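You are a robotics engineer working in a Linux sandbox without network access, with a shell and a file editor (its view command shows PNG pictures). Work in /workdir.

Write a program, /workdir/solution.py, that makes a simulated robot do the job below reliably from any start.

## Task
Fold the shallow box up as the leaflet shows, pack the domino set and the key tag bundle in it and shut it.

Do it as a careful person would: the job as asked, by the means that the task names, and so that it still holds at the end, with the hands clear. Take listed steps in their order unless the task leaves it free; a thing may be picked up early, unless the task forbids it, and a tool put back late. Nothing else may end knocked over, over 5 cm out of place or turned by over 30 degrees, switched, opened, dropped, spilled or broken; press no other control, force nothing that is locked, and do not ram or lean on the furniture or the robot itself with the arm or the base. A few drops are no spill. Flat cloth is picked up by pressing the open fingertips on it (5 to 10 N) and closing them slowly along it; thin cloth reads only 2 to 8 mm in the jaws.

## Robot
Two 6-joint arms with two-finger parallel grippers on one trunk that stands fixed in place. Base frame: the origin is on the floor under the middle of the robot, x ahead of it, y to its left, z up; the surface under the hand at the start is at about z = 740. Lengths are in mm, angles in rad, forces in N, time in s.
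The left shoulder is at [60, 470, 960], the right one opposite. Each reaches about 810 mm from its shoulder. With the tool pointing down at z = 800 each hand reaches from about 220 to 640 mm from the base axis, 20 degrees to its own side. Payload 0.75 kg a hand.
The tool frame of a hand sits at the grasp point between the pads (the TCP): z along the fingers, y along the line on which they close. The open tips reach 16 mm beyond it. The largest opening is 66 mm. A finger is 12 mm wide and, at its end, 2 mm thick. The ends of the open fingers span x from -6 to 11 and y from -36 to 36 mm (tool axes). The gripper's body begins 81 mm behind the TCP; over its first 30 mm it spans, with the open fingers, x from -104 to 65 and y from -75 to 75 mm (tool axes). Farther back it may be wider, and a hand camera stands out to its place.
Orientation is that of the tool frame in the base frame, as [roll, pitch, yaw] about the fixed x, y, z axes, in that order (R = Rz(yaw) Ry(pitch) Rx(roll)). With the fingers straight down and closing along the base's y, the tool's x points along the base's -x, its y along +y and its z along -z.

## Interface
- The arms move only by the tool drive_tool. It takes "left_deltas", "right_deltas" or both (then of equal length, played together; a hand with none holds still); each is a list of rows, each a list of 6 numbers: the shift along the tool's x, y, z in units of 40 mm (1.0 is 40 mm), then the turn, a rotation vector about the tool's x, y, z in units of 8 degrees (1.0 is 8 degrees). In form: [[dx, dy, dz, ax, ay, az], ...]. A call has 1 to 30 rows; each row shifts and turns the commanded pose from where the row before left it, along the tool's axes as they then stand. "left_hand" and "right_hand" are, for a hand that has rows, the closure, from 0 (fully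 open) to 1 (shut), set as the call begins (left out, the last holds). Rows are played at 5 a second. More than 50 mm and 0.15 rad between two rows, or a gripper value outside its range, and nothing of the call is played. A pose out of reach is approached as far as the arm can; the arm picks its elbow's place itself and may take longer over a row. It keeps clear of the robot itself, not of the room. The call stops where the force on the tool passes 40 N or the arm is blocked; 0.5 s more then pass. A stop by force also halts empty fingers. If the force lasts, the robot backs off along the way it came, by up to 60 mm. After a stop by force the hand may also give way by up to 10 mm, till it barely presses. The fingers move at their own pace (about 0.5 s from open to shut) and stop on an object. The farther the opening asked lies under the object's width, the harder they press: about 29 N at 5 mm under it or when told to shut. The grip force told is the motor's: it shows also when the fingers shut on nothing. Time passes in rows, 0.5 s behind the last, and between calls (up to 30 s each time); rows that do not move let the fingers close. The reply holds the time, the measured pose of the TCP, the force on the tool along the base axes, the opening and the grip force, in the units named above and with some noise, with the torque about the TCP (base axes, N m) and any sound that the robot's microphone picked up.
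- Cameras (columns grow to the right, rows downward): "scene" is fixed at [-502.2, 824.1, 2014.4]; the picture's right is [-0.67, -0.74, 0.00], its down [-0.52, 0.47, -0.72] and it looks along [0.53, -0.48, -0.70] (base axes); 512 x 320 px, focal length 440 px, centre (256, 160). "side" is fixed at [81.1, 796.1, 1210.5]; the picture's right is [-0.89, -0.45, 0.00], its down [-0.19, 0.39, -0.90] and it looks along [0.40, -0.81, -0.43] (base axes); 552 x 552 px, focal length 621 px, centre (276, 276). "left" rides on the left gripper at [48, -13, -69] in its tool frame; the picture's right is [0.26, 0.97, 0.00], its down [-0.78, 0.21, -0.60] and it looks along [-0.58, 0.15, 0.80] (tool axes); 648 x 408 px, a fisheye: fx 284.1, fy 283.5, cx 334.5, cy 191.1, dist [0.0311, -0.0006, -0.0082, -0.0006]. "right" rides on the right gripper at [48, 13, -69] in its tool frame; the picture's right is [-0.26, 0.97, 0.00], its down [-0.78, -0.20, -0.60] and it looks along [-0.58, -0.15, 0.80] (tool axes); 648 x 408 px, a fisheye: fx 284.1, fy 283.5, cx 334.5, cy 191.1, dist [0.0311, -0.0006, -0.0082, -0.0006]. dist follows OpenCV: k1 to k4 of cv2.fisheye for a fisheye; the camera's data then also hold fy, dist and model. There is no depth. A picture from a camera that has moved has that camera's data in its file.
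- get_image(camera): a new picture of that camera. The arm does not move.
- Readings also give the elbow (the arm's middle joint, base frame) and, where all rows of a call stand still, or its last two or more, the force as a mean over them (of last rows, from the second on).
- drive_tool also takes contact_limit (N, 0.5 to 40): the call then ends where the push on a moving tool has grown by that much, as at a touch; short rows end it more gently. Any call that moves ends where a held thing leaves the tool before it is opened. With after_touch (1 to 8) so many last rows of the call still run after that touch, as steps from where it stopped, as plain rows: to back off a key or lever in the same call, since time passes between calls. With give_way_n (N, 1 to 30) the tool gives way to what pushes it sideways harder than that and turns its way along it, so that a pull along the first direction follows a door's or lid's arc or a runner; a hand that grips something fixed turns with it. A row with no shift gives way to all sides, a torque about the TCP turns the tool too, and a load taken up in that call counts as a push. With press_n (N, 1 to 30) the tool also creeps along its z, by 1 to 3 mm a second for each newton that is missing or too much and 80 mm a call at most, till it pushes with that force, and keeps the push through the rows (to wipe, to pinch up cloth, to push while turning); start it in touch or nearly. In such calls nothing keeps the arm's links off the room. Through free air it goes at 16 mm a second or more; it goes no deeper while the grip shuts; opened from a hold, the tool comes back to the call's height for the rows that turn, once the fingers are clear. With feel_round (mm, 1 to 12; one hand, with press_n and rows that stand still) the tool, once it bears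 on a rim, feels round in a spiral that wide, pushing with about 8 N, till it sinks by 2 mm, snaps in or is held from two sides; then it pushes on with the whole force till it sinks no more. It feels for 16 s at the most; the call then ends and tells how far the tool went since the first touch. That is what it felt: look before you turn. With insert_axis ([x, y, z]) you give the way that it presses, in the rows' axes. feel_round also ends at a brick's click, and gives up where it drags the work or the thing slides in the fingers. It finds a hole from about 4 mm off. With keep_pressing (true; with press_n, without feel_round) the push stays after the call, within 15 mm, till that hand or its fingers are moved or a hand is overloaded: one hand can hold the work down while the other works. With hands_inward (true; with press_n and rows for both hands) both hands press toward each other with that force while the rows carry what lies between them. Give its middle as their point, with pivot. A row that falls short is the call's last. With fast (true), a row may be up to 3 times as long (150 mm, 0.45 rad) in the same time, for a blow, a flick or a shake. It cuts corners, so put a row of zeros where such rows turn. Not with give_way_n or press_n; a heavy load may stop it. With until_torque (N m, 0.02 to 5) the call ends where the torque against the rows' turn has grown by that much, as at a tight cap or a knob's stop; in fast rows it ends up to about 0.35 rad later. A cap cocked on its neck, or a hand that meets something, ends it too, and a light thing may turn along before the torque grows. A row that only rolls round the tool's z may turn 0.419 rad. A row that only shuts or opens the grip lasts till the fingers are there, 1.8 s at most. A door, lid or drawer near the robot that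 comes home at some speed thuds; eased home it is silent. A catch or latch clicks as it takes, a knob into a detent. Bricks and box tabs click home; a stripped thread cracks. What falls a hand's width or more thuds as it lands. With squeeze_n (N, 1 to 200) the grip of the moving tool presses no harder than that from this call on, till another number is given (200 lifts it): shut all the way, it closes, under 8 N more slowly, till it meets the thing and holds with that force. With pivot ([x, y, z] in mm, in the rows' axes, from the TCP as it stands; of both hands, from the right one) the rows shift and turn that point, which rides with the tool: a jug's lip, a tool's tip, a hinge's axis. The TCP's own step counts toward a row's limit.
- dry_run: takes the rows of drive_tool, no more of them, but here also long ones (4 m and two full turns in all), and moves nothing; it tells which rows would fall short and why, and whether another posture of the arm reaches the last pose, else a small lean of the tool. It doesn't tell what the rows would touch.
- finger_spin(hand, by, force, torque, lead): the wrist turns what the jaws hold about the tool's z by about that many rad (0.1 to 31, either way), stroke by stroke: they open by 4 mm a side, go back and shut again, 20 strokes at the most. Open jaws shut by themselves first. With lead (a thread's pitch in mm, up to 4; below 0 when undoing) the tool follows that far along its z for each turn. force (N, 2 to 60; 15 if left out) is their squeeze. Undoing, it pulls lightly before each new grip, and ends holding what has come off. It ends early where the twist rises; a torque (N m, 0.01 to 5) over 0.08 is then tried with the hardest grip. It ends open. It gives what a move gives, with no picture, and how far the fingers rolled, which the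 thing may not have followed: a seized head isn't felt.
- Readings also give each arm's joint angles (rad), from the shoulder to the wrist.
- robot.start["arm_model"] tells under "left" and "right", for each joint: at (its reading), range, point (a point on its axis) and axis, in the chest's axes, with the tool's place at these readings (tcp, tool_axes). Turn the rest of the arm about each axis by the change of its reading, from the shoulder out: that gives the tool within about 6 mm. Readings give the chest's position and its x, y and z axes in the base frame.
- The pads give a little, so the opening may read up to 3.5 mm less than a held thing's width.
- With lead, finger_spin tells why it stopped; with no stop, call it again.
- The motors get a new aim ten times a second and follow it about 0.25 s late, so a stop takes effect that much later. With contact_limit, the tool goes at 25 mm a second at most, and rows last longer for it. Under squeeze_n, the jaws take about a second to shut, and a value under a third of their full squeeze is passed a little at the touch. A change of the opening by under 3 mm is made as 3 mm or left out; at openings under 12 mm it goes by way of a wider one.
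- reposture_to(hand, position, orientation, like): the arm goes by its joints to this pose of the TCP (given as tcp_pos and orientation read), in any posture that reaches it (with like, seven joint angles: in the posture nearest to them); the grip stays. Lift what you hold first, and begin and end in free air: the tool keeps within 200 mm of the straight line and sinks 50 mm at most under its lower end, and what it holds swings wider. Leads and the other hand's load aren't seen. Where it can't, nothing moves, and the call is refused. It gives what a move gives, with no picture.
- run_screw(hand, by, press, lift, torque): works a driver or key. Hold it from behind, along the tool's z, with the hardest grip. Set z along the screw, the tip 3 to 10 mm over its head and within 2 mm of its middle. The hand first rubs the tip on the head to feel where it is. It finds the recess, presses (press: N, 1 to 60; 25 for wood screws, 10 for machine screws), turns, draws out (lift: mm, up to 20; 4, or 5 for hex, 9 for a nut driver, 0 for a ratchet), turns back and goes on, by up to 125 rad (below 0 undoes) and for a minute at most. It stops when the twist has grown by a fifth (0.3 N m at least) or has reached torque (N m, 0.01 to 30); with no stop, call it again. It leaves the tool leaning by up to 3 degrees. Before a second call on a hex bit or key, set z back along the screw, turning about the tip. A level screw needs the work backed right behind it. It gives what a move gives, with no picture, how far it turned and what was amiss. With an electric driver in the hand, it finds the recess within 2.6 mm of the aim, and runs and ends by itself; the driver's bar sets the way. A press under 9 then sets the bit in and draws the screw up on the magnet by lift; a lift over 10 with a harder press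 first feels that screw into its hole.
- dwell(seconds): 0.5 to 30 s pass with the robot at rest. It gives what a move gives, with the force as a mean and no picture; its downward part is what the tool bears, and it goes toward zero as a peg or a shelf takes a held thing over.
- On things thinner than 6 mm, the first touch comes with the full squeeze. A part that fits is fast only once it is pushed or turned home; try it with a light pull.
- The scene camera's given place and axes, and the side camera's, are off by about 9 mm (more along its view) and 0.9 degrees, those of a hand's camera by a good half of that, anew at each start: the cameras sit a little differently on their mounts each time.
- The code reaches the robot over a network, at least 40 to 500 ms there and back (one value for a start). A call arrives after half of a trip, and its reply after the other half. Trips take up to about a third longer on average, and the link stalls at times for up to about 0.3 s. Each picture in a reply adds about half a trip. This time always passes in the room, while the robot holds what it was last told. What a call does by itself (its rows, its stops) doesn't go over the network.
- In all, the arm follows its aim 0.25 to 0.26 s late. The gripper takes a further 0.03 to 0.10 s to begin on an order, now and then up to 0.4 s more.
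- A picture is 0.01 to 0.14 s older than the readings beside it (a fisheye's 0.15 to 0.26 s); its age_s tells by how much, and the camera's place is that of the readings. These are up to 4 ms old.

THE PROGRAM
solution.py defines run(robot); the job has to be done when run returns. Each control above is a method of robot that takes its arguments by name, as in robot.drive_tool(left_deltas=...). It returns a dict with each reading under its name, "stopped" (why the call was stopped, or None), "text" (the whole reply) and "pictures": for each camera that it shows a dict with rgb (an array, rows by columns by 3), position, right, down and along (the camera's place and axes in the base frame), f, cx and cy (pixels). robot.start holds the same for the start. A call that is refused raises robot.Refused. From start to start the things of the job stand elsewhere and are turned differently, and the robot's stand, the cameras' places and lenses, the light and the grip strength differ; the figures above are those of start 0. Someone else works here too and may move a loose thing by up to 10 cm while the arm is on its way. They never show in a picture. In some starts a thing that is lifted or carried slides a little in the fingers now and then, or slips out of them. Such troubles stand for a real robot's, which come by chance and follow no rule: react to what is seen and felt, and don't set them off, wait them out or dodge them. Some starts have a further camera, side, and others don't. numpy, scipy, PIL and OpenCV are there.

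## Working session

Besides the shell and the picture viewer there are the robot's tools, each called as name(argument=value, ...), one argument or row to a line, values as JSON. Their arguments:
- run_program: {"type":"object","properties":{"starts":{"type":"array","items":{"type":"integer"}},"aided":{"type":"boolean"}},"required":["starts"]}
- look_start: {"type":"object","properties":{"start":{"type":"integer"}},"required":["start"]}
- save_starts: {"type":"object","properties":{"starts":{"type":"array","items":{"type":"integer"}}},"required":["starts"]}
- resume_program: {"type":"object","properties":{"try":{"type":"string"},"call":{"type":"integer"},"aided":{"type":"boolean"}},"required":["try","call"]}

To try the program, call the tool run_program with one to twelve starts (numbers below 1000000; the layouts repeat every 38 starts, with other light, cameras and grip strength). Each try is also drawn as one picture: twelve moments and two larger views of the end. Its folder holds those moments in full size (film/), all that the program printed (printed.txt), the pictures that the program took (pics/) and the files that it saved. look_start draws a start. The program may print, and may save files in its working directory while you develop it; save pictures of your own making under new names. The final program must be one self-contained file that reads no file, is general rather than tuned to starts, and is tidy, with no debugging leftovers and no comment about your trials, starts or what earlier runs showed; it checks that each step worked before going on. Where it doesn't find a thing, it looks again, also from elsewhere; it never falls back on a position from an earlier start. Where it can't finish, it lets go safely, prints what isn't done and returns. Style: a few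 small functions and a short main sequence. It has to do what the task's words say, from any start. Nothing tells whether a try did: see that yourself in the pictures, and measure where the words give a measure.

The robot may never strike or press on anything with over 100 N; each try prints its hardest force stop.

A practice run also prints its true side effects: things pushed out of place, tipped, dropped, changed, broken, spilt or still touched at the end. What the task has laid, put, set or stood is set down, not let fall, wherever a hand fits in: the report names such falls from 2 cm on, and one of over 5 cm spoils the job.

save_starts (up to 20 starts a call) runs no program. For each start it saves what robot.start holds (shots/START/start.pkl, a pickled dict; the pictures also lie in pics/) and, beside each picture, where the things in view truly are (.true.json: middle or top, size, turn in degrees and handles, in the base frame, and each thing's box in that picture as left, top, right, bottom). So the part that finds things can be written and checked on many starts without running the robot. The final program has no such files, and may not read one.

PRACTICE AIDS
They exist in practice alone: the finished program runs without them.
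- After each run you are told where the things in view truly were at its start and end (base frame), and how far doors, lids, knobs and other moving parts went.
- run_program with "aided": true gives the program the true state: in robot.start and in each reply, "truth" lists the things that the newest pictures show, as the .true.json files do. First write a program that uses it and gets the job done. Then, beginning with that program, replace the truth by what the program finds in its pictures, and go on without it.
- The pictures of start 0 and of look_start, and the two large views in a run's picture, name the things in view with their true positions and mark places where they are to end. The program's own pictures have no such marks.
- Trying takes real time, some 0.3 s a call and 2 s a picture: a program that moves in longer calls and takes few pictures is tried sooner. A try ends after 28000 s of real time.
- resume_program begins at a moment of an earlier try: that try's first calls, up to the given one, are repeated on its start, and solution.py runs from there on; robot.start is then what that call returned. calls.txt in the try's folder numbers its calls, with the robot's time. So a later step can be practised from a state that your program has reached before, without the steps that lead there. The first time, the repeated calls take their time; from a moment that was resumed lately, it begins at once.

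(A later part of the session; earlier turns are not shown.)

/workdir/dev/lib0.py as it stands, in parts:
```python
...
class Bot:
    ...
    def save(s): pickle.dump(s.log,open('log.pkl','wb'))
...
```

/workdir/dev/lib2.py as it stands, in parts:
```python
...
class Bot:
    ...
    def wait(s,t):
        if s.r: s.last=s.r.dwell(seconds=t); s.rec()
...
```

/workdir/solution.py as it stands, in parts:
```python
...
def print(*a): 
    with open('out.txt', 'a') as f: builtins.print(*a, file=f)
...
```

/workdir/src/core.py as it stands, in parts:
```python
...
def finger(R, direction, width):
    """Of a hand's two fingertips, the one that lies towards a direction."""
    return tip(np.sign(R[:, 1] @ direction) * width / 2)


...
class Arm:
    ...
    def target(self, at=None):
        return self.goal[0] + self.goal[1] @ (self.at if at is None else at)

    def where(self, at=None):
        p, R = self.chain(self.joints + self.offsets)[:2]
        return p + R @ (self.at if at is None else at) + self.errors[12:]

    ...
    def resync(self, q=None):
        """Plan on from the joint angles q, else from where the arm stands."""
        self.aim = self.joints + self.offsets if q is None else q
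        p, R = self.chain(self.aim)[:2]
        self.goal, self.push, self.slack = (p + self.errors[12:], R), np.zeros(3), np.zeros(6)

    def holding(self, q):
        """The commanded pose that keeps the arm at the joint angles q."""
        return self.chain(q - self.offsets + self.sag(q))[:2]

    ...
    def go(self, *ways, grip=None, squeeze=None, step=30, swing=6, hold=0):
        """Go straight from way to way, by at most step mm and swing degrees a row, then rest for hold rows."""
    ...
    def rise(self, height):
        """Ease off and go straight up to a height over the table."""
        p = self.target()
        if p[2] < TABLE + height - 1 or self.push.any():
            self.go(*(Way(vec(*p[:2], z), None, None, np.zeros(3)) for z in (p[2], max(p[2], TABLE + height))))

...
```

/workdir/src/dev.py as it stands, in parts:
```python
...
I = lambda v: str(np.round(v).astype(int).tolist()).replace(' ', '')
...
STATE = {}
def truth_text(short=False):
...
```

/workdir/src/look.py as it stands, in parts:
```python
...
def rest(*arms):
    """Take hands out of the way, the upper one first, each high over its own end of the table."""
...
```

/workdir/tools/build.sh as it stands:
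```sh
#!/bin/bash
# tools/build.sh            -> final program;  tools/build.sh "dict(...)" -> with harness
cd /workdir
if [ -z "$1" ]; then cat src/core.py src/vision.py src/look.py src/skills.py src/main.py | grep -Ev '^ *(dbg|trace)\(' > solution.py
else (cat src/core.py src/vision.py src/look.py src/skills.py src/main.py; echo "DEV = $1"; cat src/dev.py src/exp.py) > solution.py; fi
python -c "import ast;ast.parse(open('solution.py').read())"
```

View /workdir/runs/088_start14/film.png

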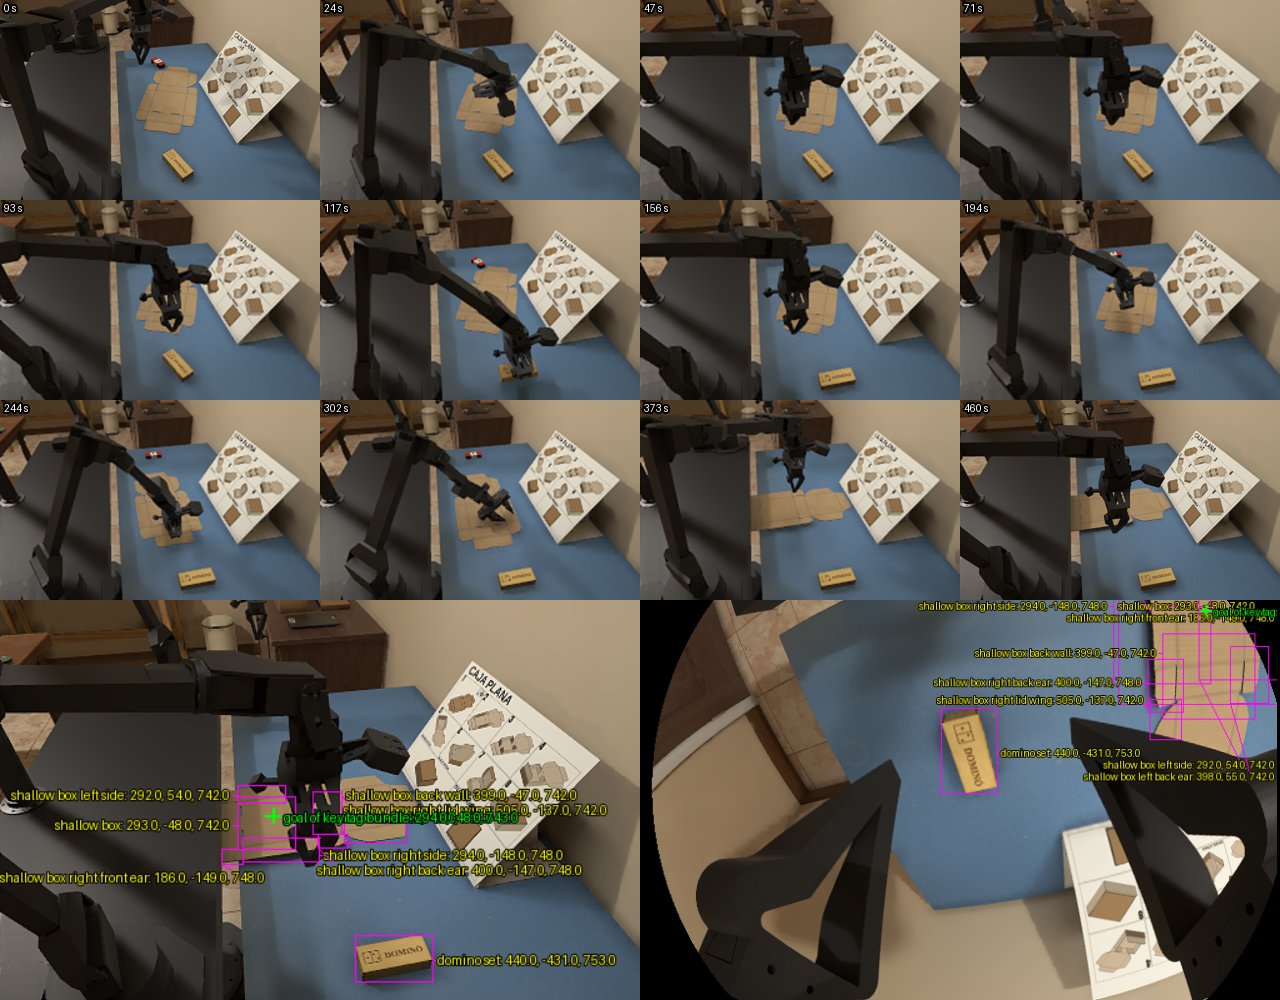

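```bash
cd /workdir && grep -vE "^== [01] " runs/088_start19/out.txt | sed 's/ | d\[/ d[/; s/ \+/ /g' | grep -v SHORT | cut -c1-170 | sed -n '/== 3/,/1324/p'; sed -n 225,258p runs/088_start14/calls.txt | tr '\n' ';'; du -sh runs; df -h /workdir | tail -1
```

```text
== 3 loosen s- 867
-25 -29 -29 -28 -27 -29 37 7.3/22 8.3/21 28 22 -32 3.5/20 b3.0 | -1.6/17 894 prise 3 r[-72,-60,0] e[1,-1,-3] F[-2,4,17] w48 LS5
902 at [406.3 -108.2 3] s-=1 d[-2.2 -0.9 -0.8] LS0
903 RETRY the flap slipped off the finger r[-64,-50,143] e[-1,0,3] F[-2,-2,0] w66 l[-69,512,250] e[1,0,0] F[-1,-1,0] w0 
-22 -28 -28 -28 -28 20 5.9/20 5.9/21 12 -13 2.8/21 b4.1 | 2.5/20 2.3/21 2.0/24 1.8/24 1.6/23 1.1/22 0.6/22 -0.8/23 939 prise 45 r[-72,-62,0] e[0,-1,-1] F[-4,5,24] w49 LS4
947 at [403.5 -107 5.1] s-=26 d[-1.9 -0.7 -0.6] LS24
== 4 loosen inner 947
w18 F[-10,0,20] e[-2,-3] w20 F[5,-1,9] e[3,0] 986 at [410.2 -98 -0.6] d[-1.3 -0.8 -0.4] 
-23 -28 -26 -14 24 8.3/24 9.8/25 28 -32 5.9/22 b5.2 | 3.5/20 3.3/21 3.3/22 3.3/24 3.1/23 2.8/25 2.1/23 1.6/23 1015 prise 45 r[-4,-129,0] e[-4,4,-1] F[4,-5,24] w48 IW45 WT
1023 at [410.6 -95.8 -2] inner=21 d[-1.9 -0.6 0.3] IW20 WT1
== 5 raise_flap s+ 1023
152/20 163/13 1046 swept r[29,-54,17] e[-4,4,0] F[4,0,14] w0 RBE-79 RFE-79 RS161
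1052 at [410.3 -94.5 -2.3] s+=90 fe+=-45 be+=-45 d[-1.2 0.8 -0.1] RBE-45 RS89
== 6 raise_flap s- 1052
158/18 165/12 1064 swept r[-28,-59,16] e[4,-1,-1] F[-3,2,12] w0 LBE-77 LFE-77 LS160 RFE-45
1070 at [412 -94.6 -2.1] s-=96 fe-=-44 be-=-39 d[-0.5 -0.4 0.2] LBE-43 LFE-43 LS96
== 7 fold_front_ear 1 1070
1079 ear r[91,-109,26] e[1,2,3] F[1,2,6] w2 RFE-26 RS92
1082 twisted r[62,-49,26] e[2,-3,4] F[-3,-5,5] w2 RFE149 RS90
1089 at [411.3 -94.6 -2.2] s+=92 fe+=90 d[-1.1 -0.4 0.1] RFE89 RS92
== 8 fold_front_ear -1 1089
1098 ear r[-90,-112,23] e[0,-2,-1] F[0,-1,4] w2 LFE-25 LS94
1101 twisted r[-59,-43,23] e[0,3,0] F[4,5,-2] w2 LFE152 LS88
1108 at [410.6 -95.4 -2.4] s-=88 fe-=87 d[-0.9 -0.2 -0.2] LFE90
== 9 roll_front 1108
1119 wall up r[-5,-57,86] e[-5,4,3] F[-1,-2,1] w20 FW90 IW35 WT8
1126 rolled r[-5,-61,44] e[-5,5,-1] F[-1,0,6] w20 IW109 WT20
1131 at [409.9 -96.1 -2.3] front=48 top=46 inner=30 d[-1.6 -0.9 -0] FW52 IW64 WT9
== 10 lock_front 1131
1144 STOP in row 3 (right hand): the held thing left the tool; the comma
1150 deep r[-6,-78,1] e[-6,5,-8] F[6,9,-11] w23 FW90 IW137 LS90 WT18
1152 pinched r[-6,-70,0] e[-6,8,-9] F[5,11,-9] w23 
1153 RETRY the inner wall does not fold down r[-6,-70,0] e[-6,8,-9] F[5,11,-9] w23 l[2,62,2] e[-2,0,0] F[3,-5,27] w0 
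1155 STOP in row 5 (right hand): the arm was blocked; the commanded pose
1160 heard: thud
1162 at [354.6 -77.2 -5.2] front=50 top=59 inner=30 d[-0.9 -4 -0] FW52 IW80 LBE-35 LS92 WT7
1186 deep r[-5,-75,8] e[-5,8,-1] F[2,8,-1] w19 FW91 IW133 WT30
1188 pinched r[-5,-70,7] e[-5,8,-2] F[2,8,0] w12 IW128 WT47
1196 tucked FW52 IW81 WT29
1203 pressed r[-1,-78,50] e[-1,-1,-1] F[-1,-1,24] w0 FW49 IW93
1209 at [350.9 -75.1 -5.7] front=49 top=69 inner=39 d[-1.6 -2.9 -0.5] IW81
1210 RETRY the tabs are not in their slots r[-55,-52,137] e[0,0,-3] F[1,1,-1] w66 l[3,63,3] e[-2,3,0] F[1,-1,24] w0 
1243 deep r[-3,-78,8] e[-3,6,-1] F[3,7,-5] w16 FW91 IW128 WT42
1245 pinched r[-4,-73,8] e[-4,5,-1] F[3,10,-2] w8 IW123 WT56
1253 tucked FW52 IW81 WT32
1260 pressed r[-1,-78,50] e[-1,-1,-1] F[0,-1,23] w0 FW49 IW90
1266 at [349.5 -74.7 -5.8] front=52 top=64 inner=48 d[-0.9 -4.5 -0.6] IW81
1267 RETRY the tabs are not in their slots r[-58,-50,137] e[1,0,-3] F[1,3,0] w66 l[1,64,3] e[-2,3,0] F[1,-2,24] w0 
1300 deep r[-3,-79,9] e[-3,4,0] F[3,5,-2] w17 FW90 IW126 WT42
1302 pinched r[-3,-74,9] e[-3,4,0] F[2,7,0] w8 IW122 WT57
1310 tucked FW52 IW81 WT32
1317 pressed r[-1,-78,50] e[-1,-1,0] F[1,-1,24] w0 FW50 IW90
1323 at [349.4 -74.8 -5.6] front=53 top=66 inner=46 d[-1.1 -4.6 -0.3] IW81
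1324 RETRY the tabs are not in their slots r[-60,-48,136] e[1,0,-4] F[2,4,-1] w66 l[1,65,2] e[-1,2,0] F[1,-1,25] w0 
225 281.2 s drive_tool;226 282.2 s drive_tool;227 283.1 s drive_tool;228 284.8 s drive_tool;229 286.8 s drive_tool;230 288.4 s drive_tool;231 289.7 s drive_tool;232 291.3 s drive_tool;233 293.2 s drive_tool;234 294.6 s drive_tool;235 296.0 s drive_tool;236 298.1 s drive_tool;237 300.4 s drive_tool;238 301.4 s drive_tool;239 302.4 s drive_tool;240 302.6 s get_image;241 304.2 s drive_tool;242 305.9 s drive_tool;243 307.5 s drive_tool;244 308.7 s drive_tool;245 310.7 s reposture_to;246 311.7 s drive_tool;247 312.9 s dwell;248 313.2 s get_image;249 314.9 s reposture_to;250 315.9 s drive_tool;251 317.2 s dwell;252 317.4 s get_image;253 319.3 s reposture_to;254 320.3 s drive_tool;255 321.5 s dwell;256 321.8 s get_image;257 322.6 s get_image;258 324.3 s drive_tool;4.9G	runs
/dev/vda        252G  6.5G   75G   8% /
```

```bash
cd /workdir && cp solution.py /tmp/sol_088.py && cat > tools/peek.py <<'E'
import numpy as np
from PIL import Image
def run(robot):
    r = robot.start
    print({k: r[k] for k in r if k.endswith(('tcp_pos', 'width', 'force'))})
    ims = []
    for c in ('side', 'scene', 'right', 'left'):
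        try: q = robot.get_image(camera=c)
        except robot.Refused: continue
        ims.append(Image.fromarray(np.uint8(q['pictures'][c]['rgb'])))
    W = Image.new('RGB', (1300, 960))
    for i, im in enumerate(ims): W.paste(im, ((i % 2) * 650, (i // 2) * 552))
    W.save('peek.png')
E
cp tools/peek.py solution.py; rm -f runs/0[0-7]*/log.pkl runs/0[0-7]*/state*.pkl; du -sh runs
```

```text
2.5G	runs
```

resume_program(
  try="088_start14",
  call=244,
  aided=true,
)

```text
start 14: the program ran to its end; ended at 310 s after 4 calls; force stops 0; side effects: flat box is still touched; flat box right side is still touched; picture: runs/089_start14/film.png
truly, at the start (base frame, mm): shallow box middle [438.0, -26.0, 741.0], turned -21.0 degrees; domino set middle [394.0, -369.0, 753.0], turned -66.0 degrees; shallow box inside top [439.0, -24.0, 743.0], turned -21.0 degrees; key tag bundle middle [452.0, 333.0, 752.0], turned -66.0 degrees; shallow box left back ear middle [383.0, 110.0, 741.0], turned to 0.0 degrees (shut 90.0, open 0.0); shallow box left side middle [344.0, 11.0, 741.0], turned to -0.0 degrees (shut 90.0, open 0.0); shallow box inner wall middle [379.0, -178.0, 741.0], turned to 0.0 degrees (shut 90.0, open 0.0); shallow box wall top middle [389.0, -152.0, 741.0], turned to -0.0 degrees (shut 90.0, open 0.0); shallow box left front ear middle [305.0, -89.0, 741.0], turned to -0.0 degrees (shut 90.0, open 0.0); shallow box back wall middle [477.0, 74.0, 741.0], turned to -0.0 degrees (shut 90.0, open 0.0); shallow box front wall middle [399.0, -125.0, 741.0], turned to -0.0 degrees (shut 90.0, open 0.0); shallow box left lid wing middle [431.0, 204.0, 741.0], turned to 0.0 degrees (shut 90.0, open 0.0); shallow box lid middle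 [515.0, 168.0, 741.0], turned to 0.0 degrees (shut 90.0, open 0.0); shallow box right front ear middle [494.0, -163.0, 741.0], turned to -0.0 degrees (shut 90.0, open 0.0); shallow box right back ear middle [572.0, 36.0, 741.0], turned to 0.0 degrees (shut 90.0, open 0.0); shallow box right side middle [533.0, -63.0, 741.0], turned to -0.0 degrees (shut 90.0, open 0.0)
truly, at the end (base frame, mm): shallow box middle [402.0, -101.0, 845.0], turned -2.0 degrees; domino set middle [440.0, -431.0, 753.0], turned 1.0 degrees; shallow box inside top [402.0, -99.0, 847.0], turned -2.0 degrees; key tag bundle middle [441.0, 432.0, 752.0], turned 0.0 degrees; shallow box right front ear middle [500.0, -211.0, 845.0], turned to 0.0 degrees (shut 90.0, open 0.0); shallow box right side middle [503.0, -104.0, 844.0], turned to 9.5 degrees (shut 90.0, open 0.0); shallow box front wall middle [399.0, -207.0, 846.0], turned to 0.6 degrees (shut 90.0, open 0.0); shallow box wall top middle [398.0, -236.0, 847.0], turned to 0.2 degrees (shut 90.0, open 0.0); shallow box inner wall middle [397.0, -264.0, 847.0], turned to 0.0 degrees (shut 90.0, open 0.0); shallow box right back ear middle [506.0, 3.0, 844.0], turned to -0.1 degrees (shut 90.0, open 0.0); shallow box back wall middle [405.0, 6.0, 843.0], turned to -3.1 degrees (shut 90.0, open 0.0); shallow box left front ear middle [297.0, -205.0, 852.0], turned to 0.4 degrees (shut 90.0, open 0.0); shallow box left side middle [300.0, -98.0, 851.0], turned to 0.1 degrees (shut 90.0, open 0.0); leaflet middle [728.0, -105.0, 873.0], turned -89.0 degrees; shallow box left back ear middle [304.0, 8.0, 850.0], turned to 0.9 degrees (shut 90.0, open 0.0); shallow box right lid wing middle [499.0, 108.0, 830.0], turned to 0.2 degrees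 (shut 90.0, open 0.0)
truly, parts that move: shallow box left back ear turns from 90 (shut) to 0 (open) degrees: 0 at the start, 0 to 1 on the way, 0.9 at the end; shallow box left side turns from 90 (shut) to 0 (open) degrees: -0 at the start, -0 to 0.1 on the way, 0.1 at the end; shallow box inner wall turns from 90 (shut) to 0 (open) degrees: 0 at the start, 0 to 0 on the way, 0 at the end; shallow box wall top turns from 90 (shut) to 0 (open) degrees: -0 at the start, -0 to 0.2 on the way, 0.2 at the end; shallow box left front ear turns from 90 (shut) to 0 (open) degrees: -0 at the start, -0 to 0.4 on the way, 0.4 at the end; shallow box back wall turns from 90 (shut) to 0 (open) degrees: -0 at the start, -3.1 to 0.3 on the way, -3.1 at the end; shallow box front wall turns from 90 (shut) to 0 (open) degrees: -0 at the start, -0 to 0.6 on the way, 0.6 at the end; shallow box left lid wing turns from 90 (shut) to 0 (open) degrees: 0 at the start, 0 to 0.1 on the way, 0.1 at the end
{'left_tcp_pos': [314.1, 407.6, 1005.3], 'left_force': [0.2, 0.8, 0.2], 'left_width': 0.0, 'left_grip_force': 24.7, 'right_tcp_pos': [496.2, -159.4, 868.9], 'right_force': [0.3, -0.4, -1.9], 'right_width': 57.4, 'right_grip_force': 0.4}
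```

View /workdir/runs/089_start14/peek.png

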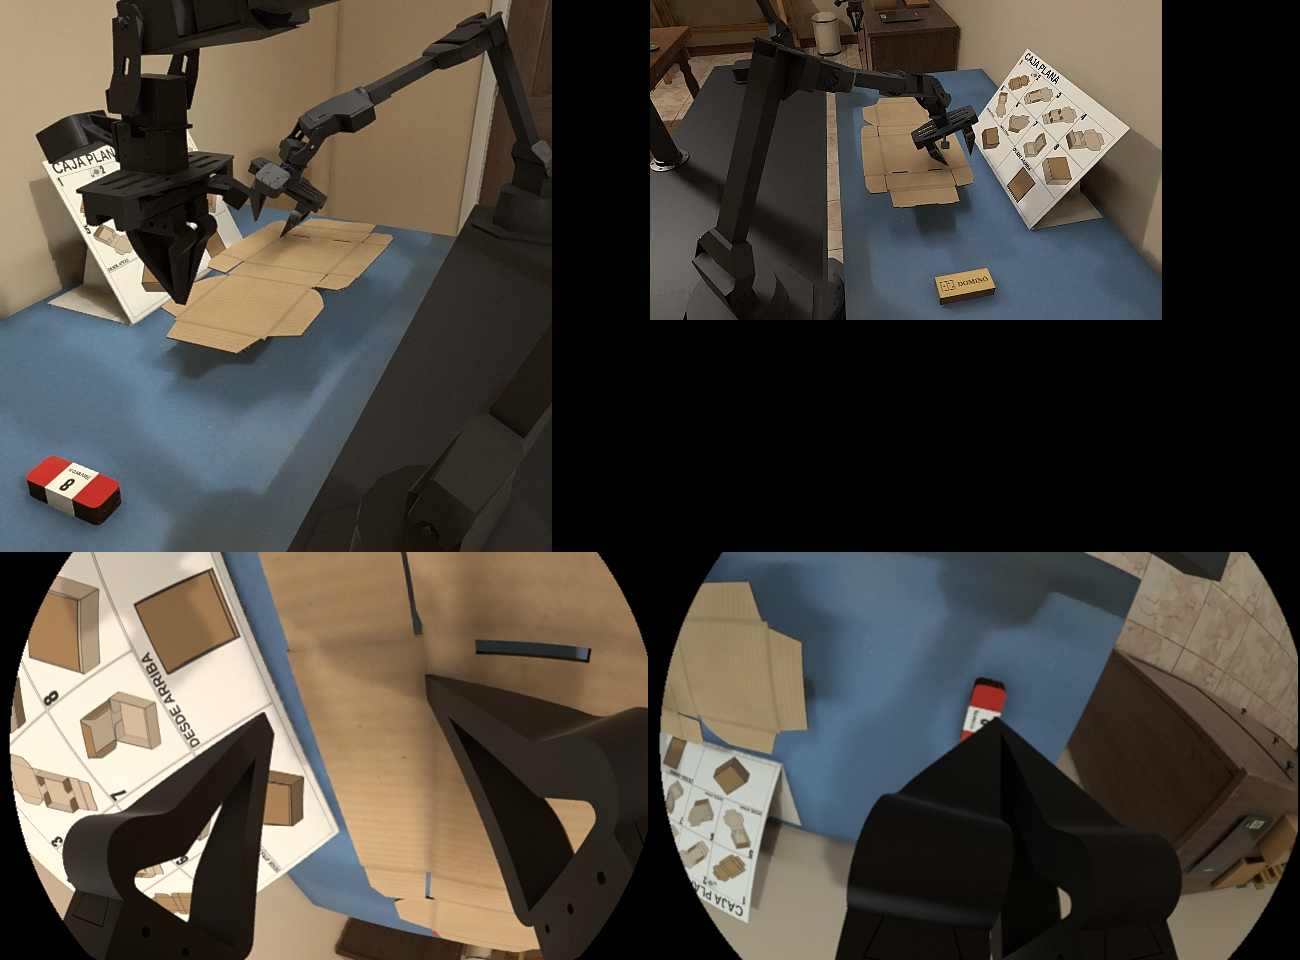

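```bash
cd /workdir && ls runs/089_start14 && sed -n '/^def prise/,/^def sweep/p' src/skills.py
```

```text
calls.txt
film
film.png
peek.png
pics
printed.txt
solution.py
def prise(arm, box, hinge, yaw):
    """Break a flat crease: one fingertip pins the card behind it, the other takes the flap's edge and tips it up.

    Both tips hold by friction alone, and the outer one only if it reaches right down to the table."""
    length, inward, anchor = hinge.length, -hinge.outward, hinge.point(-10, 0, -1.5)
    width, lean, p = length + 16, -5.0, anchor.copy()

    def way(F):
        return box.way(p, hinge.turn(lean) @ tool(yaw), finger(tool(yaw), inward, width + 2), F)

    def bear(push=0, weight=22, **jaws):
        arm.go(way(push * inward - (weight + 2) * Z), swing=2, **jaws)
        p[2] -= np.clip(weight - arm.force[2], -10, 5) / 10
        trace(f'{arm.width - length:.1f}/{arm.force[2]:.0f}' if jaws else f'{arm.torque @ box.axes @ hinge.axis / -arm.force[2]:.0f}')

    def rock(step):
        """Lean until the weight is on the inner tip or, leaning back, on the outer one."""
        nonlocal lean
        while -7 < lean < 1 and np.sign(step) * arm.torque @ box.axes @ hinge.axis > -12 * arm.force[2]:
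            lean += step
            bear()
    arm.hover(way(0 * Z), grip=width)
    arm.press(way(0 * Z), 20)
    p = box.local(arm.target())
    rock(0.35)
    p[:2], width = anchor[:2], length + 9
    bear(grip=length - 4, squeeze=10, hold=6)
    width = arm.width
    bear(grip=width + 1, hold=3)
    rock(-0.3)
    bear(4, 23, grip=width - 4, squeeze=10, hold=5)
    width, p[:2] = arm.width, box.local(arm.where(finger(tool(yaw), inward, arm.width + 2)))[:2]
    trace(f'b{(hinge.origin - p) @ hinge.outward:.1f} |')
    for lean, squeeze, weight in ((3, 9, 25), (9, 10, 26), (14, 10, 27), (19, 10, 27), (24, 10, 27), (30, 9, 26),
                                  (38, 8, 24), (45, 7, 22)):
        before = arm.width
        bear(4, weight, grip=length - 3.5, squeeze=squeeze)
        held = arm.width > before - 3.3
        if not held or arm.width < length - 2.8:
            break
    else:
        arm.rig.wait(3)
    dbg(f'prise {lean}', arm)
    lean, p = min(lean, 24), box.local(arm.where())
    arm.go(Way(arm.where(), None, None, -15 * Z), grip=width + 3, hold=2)
    arm.go(way(-8 * Z), squeeze=200, hold=1)
    arm.rise(80)
    return held


def sweep(arm, box, hinge, end):
```

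```bash
cd /workdir && cat > src/exp.py <<'E'

def tp(tag, *arms):
    spy = STATE['spy']; spy.get_image(camera='scene'); spy.log[-1]['tag'] = tag
    b = [t for t in spy.truth if t['name'] == 'shallow box']
    print(spy.n, tag, (b[0]['centre'], b[0]['yaw']) if b else None, *[f"{a.name[0]}{a.where()} e{I(a.where() - a.target())} F{I(a.force)} w{a.width}" for a in arms], truth_text(True))
def experiment(rig, box):
    rig.reading = STATE['spy'].r.start
    for a in rig.arms: a.sent = a.holding(a.joints + a.offsets); a.resync()
    arm = rig.front; R = arm.goal[1]
    arm.at = finger(R, -U, arm.width + 2); tp('stop', arm)
    arm.go(grip=57, hold=2); tp('open', arm)
    arm.rise(40); tp('up', arm)
E
tools/build.sh "dict(resume=('088_start14',152), exp=1)"
```

```text
(no output)
```

resume_program(
  try="088_start14",
  call=237,
  aided=true,
)

```text
start 14: the program ran to its end; ended at 306 s after 5 calls; force stops 0; side effects: flat box is still touched; picture: runs/090_start14/film.png
truly, at the start (base frame, mm): shallow box middle [438.0, -26.0, 741.0], turned -21.0 degrees; domino set middle [394.0, -369.0, 753.0], turned -66.0 degrees; shallow box inside top [439.0, -24.0, 743.0], turned -21.0 degrees; key tag bundle middle [452.0, 333.0, 752.0], turned -66.0 degrees; shallow box left back ear middle [383.0, 110.0, 741.0], turned to 0.0 degrees (shut 90.0, open 0.0); shallow box left side middle [344.0, 11.0, 741.0], turned to -0.0 degrees (shut 90.0, open 0.0); shallow box inner wall middle [379.0, -178.0, 741.0], turned to 0.0 degrees (shut 90.0, open 0.0); shallow box wall top middle [389.0, -152.0, 741.0], turned to -0.0 degrees (shut 90.0, open 0.0); shallow box left front ear middle [305.0, -89.0, 741.0], turned to -0.0 degrees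 (shut 90.0, open 0.0); shallow box back wall middle [477.0, 74.0, 741.0], turned to -0.0 degrees (shut 90.0, open 0.0); shallow box front wall middle [399.0, -125.0, 741.0], turned to -0.0 degrees (shut 90.0, open 0.0); shallow box left lid wing middle [431.0, 204.0, 741.0], turned to 0.0 degrees (shut 90.0, open 0.0); shallow box lid middle [515.0, 168.0, 741.0], turned to 0.0 degrees (shut 90.0, open 0.0); shallow box right front ear middle [494.0, -163.0, 741.0], turned to -0.0 degrees (shut 90.0, open 0.0); shallow box right back ear middle [572.0, 36.0, 741.0], turned to 0.0 degrees (shut 90.0, open 0.0); shallow box right side middle [533.0, -63.0, 741.0], turned to -0.0 degrees (shut 90.0, open 0.0)
truly, at the end (base frame, mm): shallow box middle [403.0, -101.0, 760.0], turned -1.0 degrees; domino set middle [440.0, -431.0, 753.0], turned 1.0 degrees; shallow box inside top [403.0, -99.0, 762.0], turned -1.0 degrees; key tag bundle middle [441.0, 432.0, 752.0], turned 0.0 degrees; shallow box right front ear middle [500.0, -210.0, 780.0], turned to 0.0 degrees (shut 90.0, open 0.0); shallow box right side middle [502.0, -102.0, 780.0], turned to 18.6 degrees (shut 90.0, open 0.0); shallow box front wall middle [401.0, -208.0, 760.0], turned to 0.2 degrees (shut 90.0, open 0.0); shallow box wall top middle [401.0, -236.0, 761.0], turned to 0.2 degrees (shut 90.0, open 0.0); shallow box inner wall middle [400.0, -264.0, 761.0], turned to -0.0 degrees (shut 90.0, open 0.0); shallow box right back ear middle [503.0, 4.0, 779.0], turned to 0.0 degrees (shut 90.0, open 0.0); shallow box back wall middle [405.0, 6.0, 759.0], turned to -1.5 degrees (shut 90.0, open 0.0); shallow box left front ear middle [300.0, -207.0, 749.0], turned to 0.2 degrees (shut 90.0, open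 0.0); shallow box left side middle [302.0, -99.0, 749.0], turned to 0.0 degrees (shut 90.0, open 0.0); leaflet middle [728.0, -105.0, 873.0], turned -89.0 degrees; shallow box left back ear middle [304.0, 7.0, 749.0], turned to 0.0 degrees (shut 90.0, open 0.0); shallow box right lid wing middle [497.0, 109.0, 766.0], turned to 0.1 degrees (shut 90.0, open 0.0)
truly, parts that move: shallow box left back ear turns from 90 (shut) to 0 (open) degrees: 0 at the start, 0 to 0 on the way, 0 at the end; shallow box left side turns from 90 (shut) to 0 (open) degrees: -0 at the start, -0 to -0 on the way, 0 at the end; shallow box inner wall turns from 90 (shut) to 0 (open) degrees: 0 at the start, 0 to 0 on the way, -0 at the end; shallow box wall top turns from 90 (shut) to 0 (open) degrees: -0 at the start, -0 to 0.2 on the way, 0.2 at the end; shallow box left front ear turns from 90 (shut) to 0 (open) degrees: -0 at the start, -0 to 0.2 on the way, 0.2 at the end; shallow box back wall turns from 90 (shut) to 0 (open) degrees: -0 at the start, -1.5 to -0 on the way, -1.5 at the end; shallow box front wall turns from 90 (shut) to 0 (open) degrees: -0 at the start, -0 to 0.2 on the way, 0.2 at the end; shallow box left lid wing turns from 90 (shut) to 0 (open) degrees: 0 at the start, 0 to 0.1 on the way, 0.1 at the end
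155 open ([405.0, -100.0, 741.0], 0.0) r[484.4 -162.3 747.5] e[3,0,3] F[-1,-1,5] w56.6  
157 up ([403.0, -101.0, 760.0], -1.0) r[481.3 -163.5 775.2] e[0,-1,-5] F[2,2,-3] w57.4  BW-2
real 8
```

```bash
cd /workdir && cat runs/090_start14/out.txt | cut -c1-150
python - <<'E'
s=open('src/exp.py').read()
s=s.replace("    arm.rise(40); tp('up', arm)\n","""    arm.rise(25); tp('up', arm)
    for _ in range(3): rig.wait(10); tp('wait', arm)
    for g in (66, 50, 66, 50): arm.go(grip=g, hold=1); tp('jaws', arm)
    arm.rise(70); tp('up', arm)
    for _ in range(3): rig.wait(10); tp('wait', arm)
""")
open('src/exp.py','w').write(s)
E
tools/build.sh "dict(resume=('088_start14',152), exp=1)"
```

```text
153 stop ([406.0, -99.0, 741.0], 0.0) r[481.7 -162.1 744.1] e[0,0,0] F[-1,-1,5] w46.2  RS19
155 open ([405.0, -100.0, 741.0], 0.0) r[484.4 -162.3 747.5] e[3,0,3] F[-1,-1,5] w56.6  
157 up ([403.0, -101.0, 760.0], -1.0) r[481.3 -163.5 775.2] e[0,-1,-5] F[2,2,-3] w57.4  BW-2
real 8
```

```bash
cd /workdir; ls; wc -l src/*.py; cat tools/build.sh; cat src/exp.py
```

```text
dev
pics
runs
shots
solution.py
src
src_061
src_066
src_068
src_070
src_077
src_082
src_086
start0
tools
v
  321 src/core.py
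   91 src/dev.py
   16 src/exp.py
  132 src/look.py
  288 src/main.py
  342 src/skills.py
  272 src/vision.py
 1462 total
#!/bin/bash
# tools/build.sh            -> final program;  tools/build.sh "dict(...)" -> with harness
cd /workdir
if [ -z "$1" ]; then cat src/core.py src/vision.py src/look.py src/skills.py src/main.py | grep -Ev '^ *(dbg|trace)\(' > solution.py
else (cat src/core.py src/vision.py src/look.py src/skills.py src/main.py; echo "DEV = $1"; cat src/dev.py src/exp.py) > solution.py; fi
python -c "import ast;ast.parse(open('solution.py').read())"

def tp(tag, *arms):
    spy = STATE['spy']; spy.get_image(camera='scene'); spy.log[-1]['tag'] = tag
    b = [t for t in spy.truth if t['name'] == 'shallow box']
    print(spy.n, tag, (b[0]['centre'], b[0]['yaw']) if b else None, *[f"{a.name[0]}{a.where()} e{I(a.where() - a.target())} F{I(a.force)} w{a.width}" for a in arms], truth_text(True))
def experiment(rig, box):
    rig.reading = STATE['spy'].r.start
    for a in rig.arms: a.sent = a.holding(a.joints + a.offsets); a.resync()
    arm = rig.front; R = arm.goal[1]
    arm.at = finger(R, -U, arm.width + 2); tp('stop', arm)
    arm.go(grip=57, hold=2); tp('open', arm)
    arm.rise(25); tp('up', arm)
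    for _ in range(3): rig.wait(10); tp('wait', arm)
    for g in (66, 50, 66, 50): arm.go(grip=g, hold=1); tp('jaws', arm)
    arm.rise(70); tp('up', arm)
    for _ in range(3): rig.wait(10); tp('wait', arm)
```

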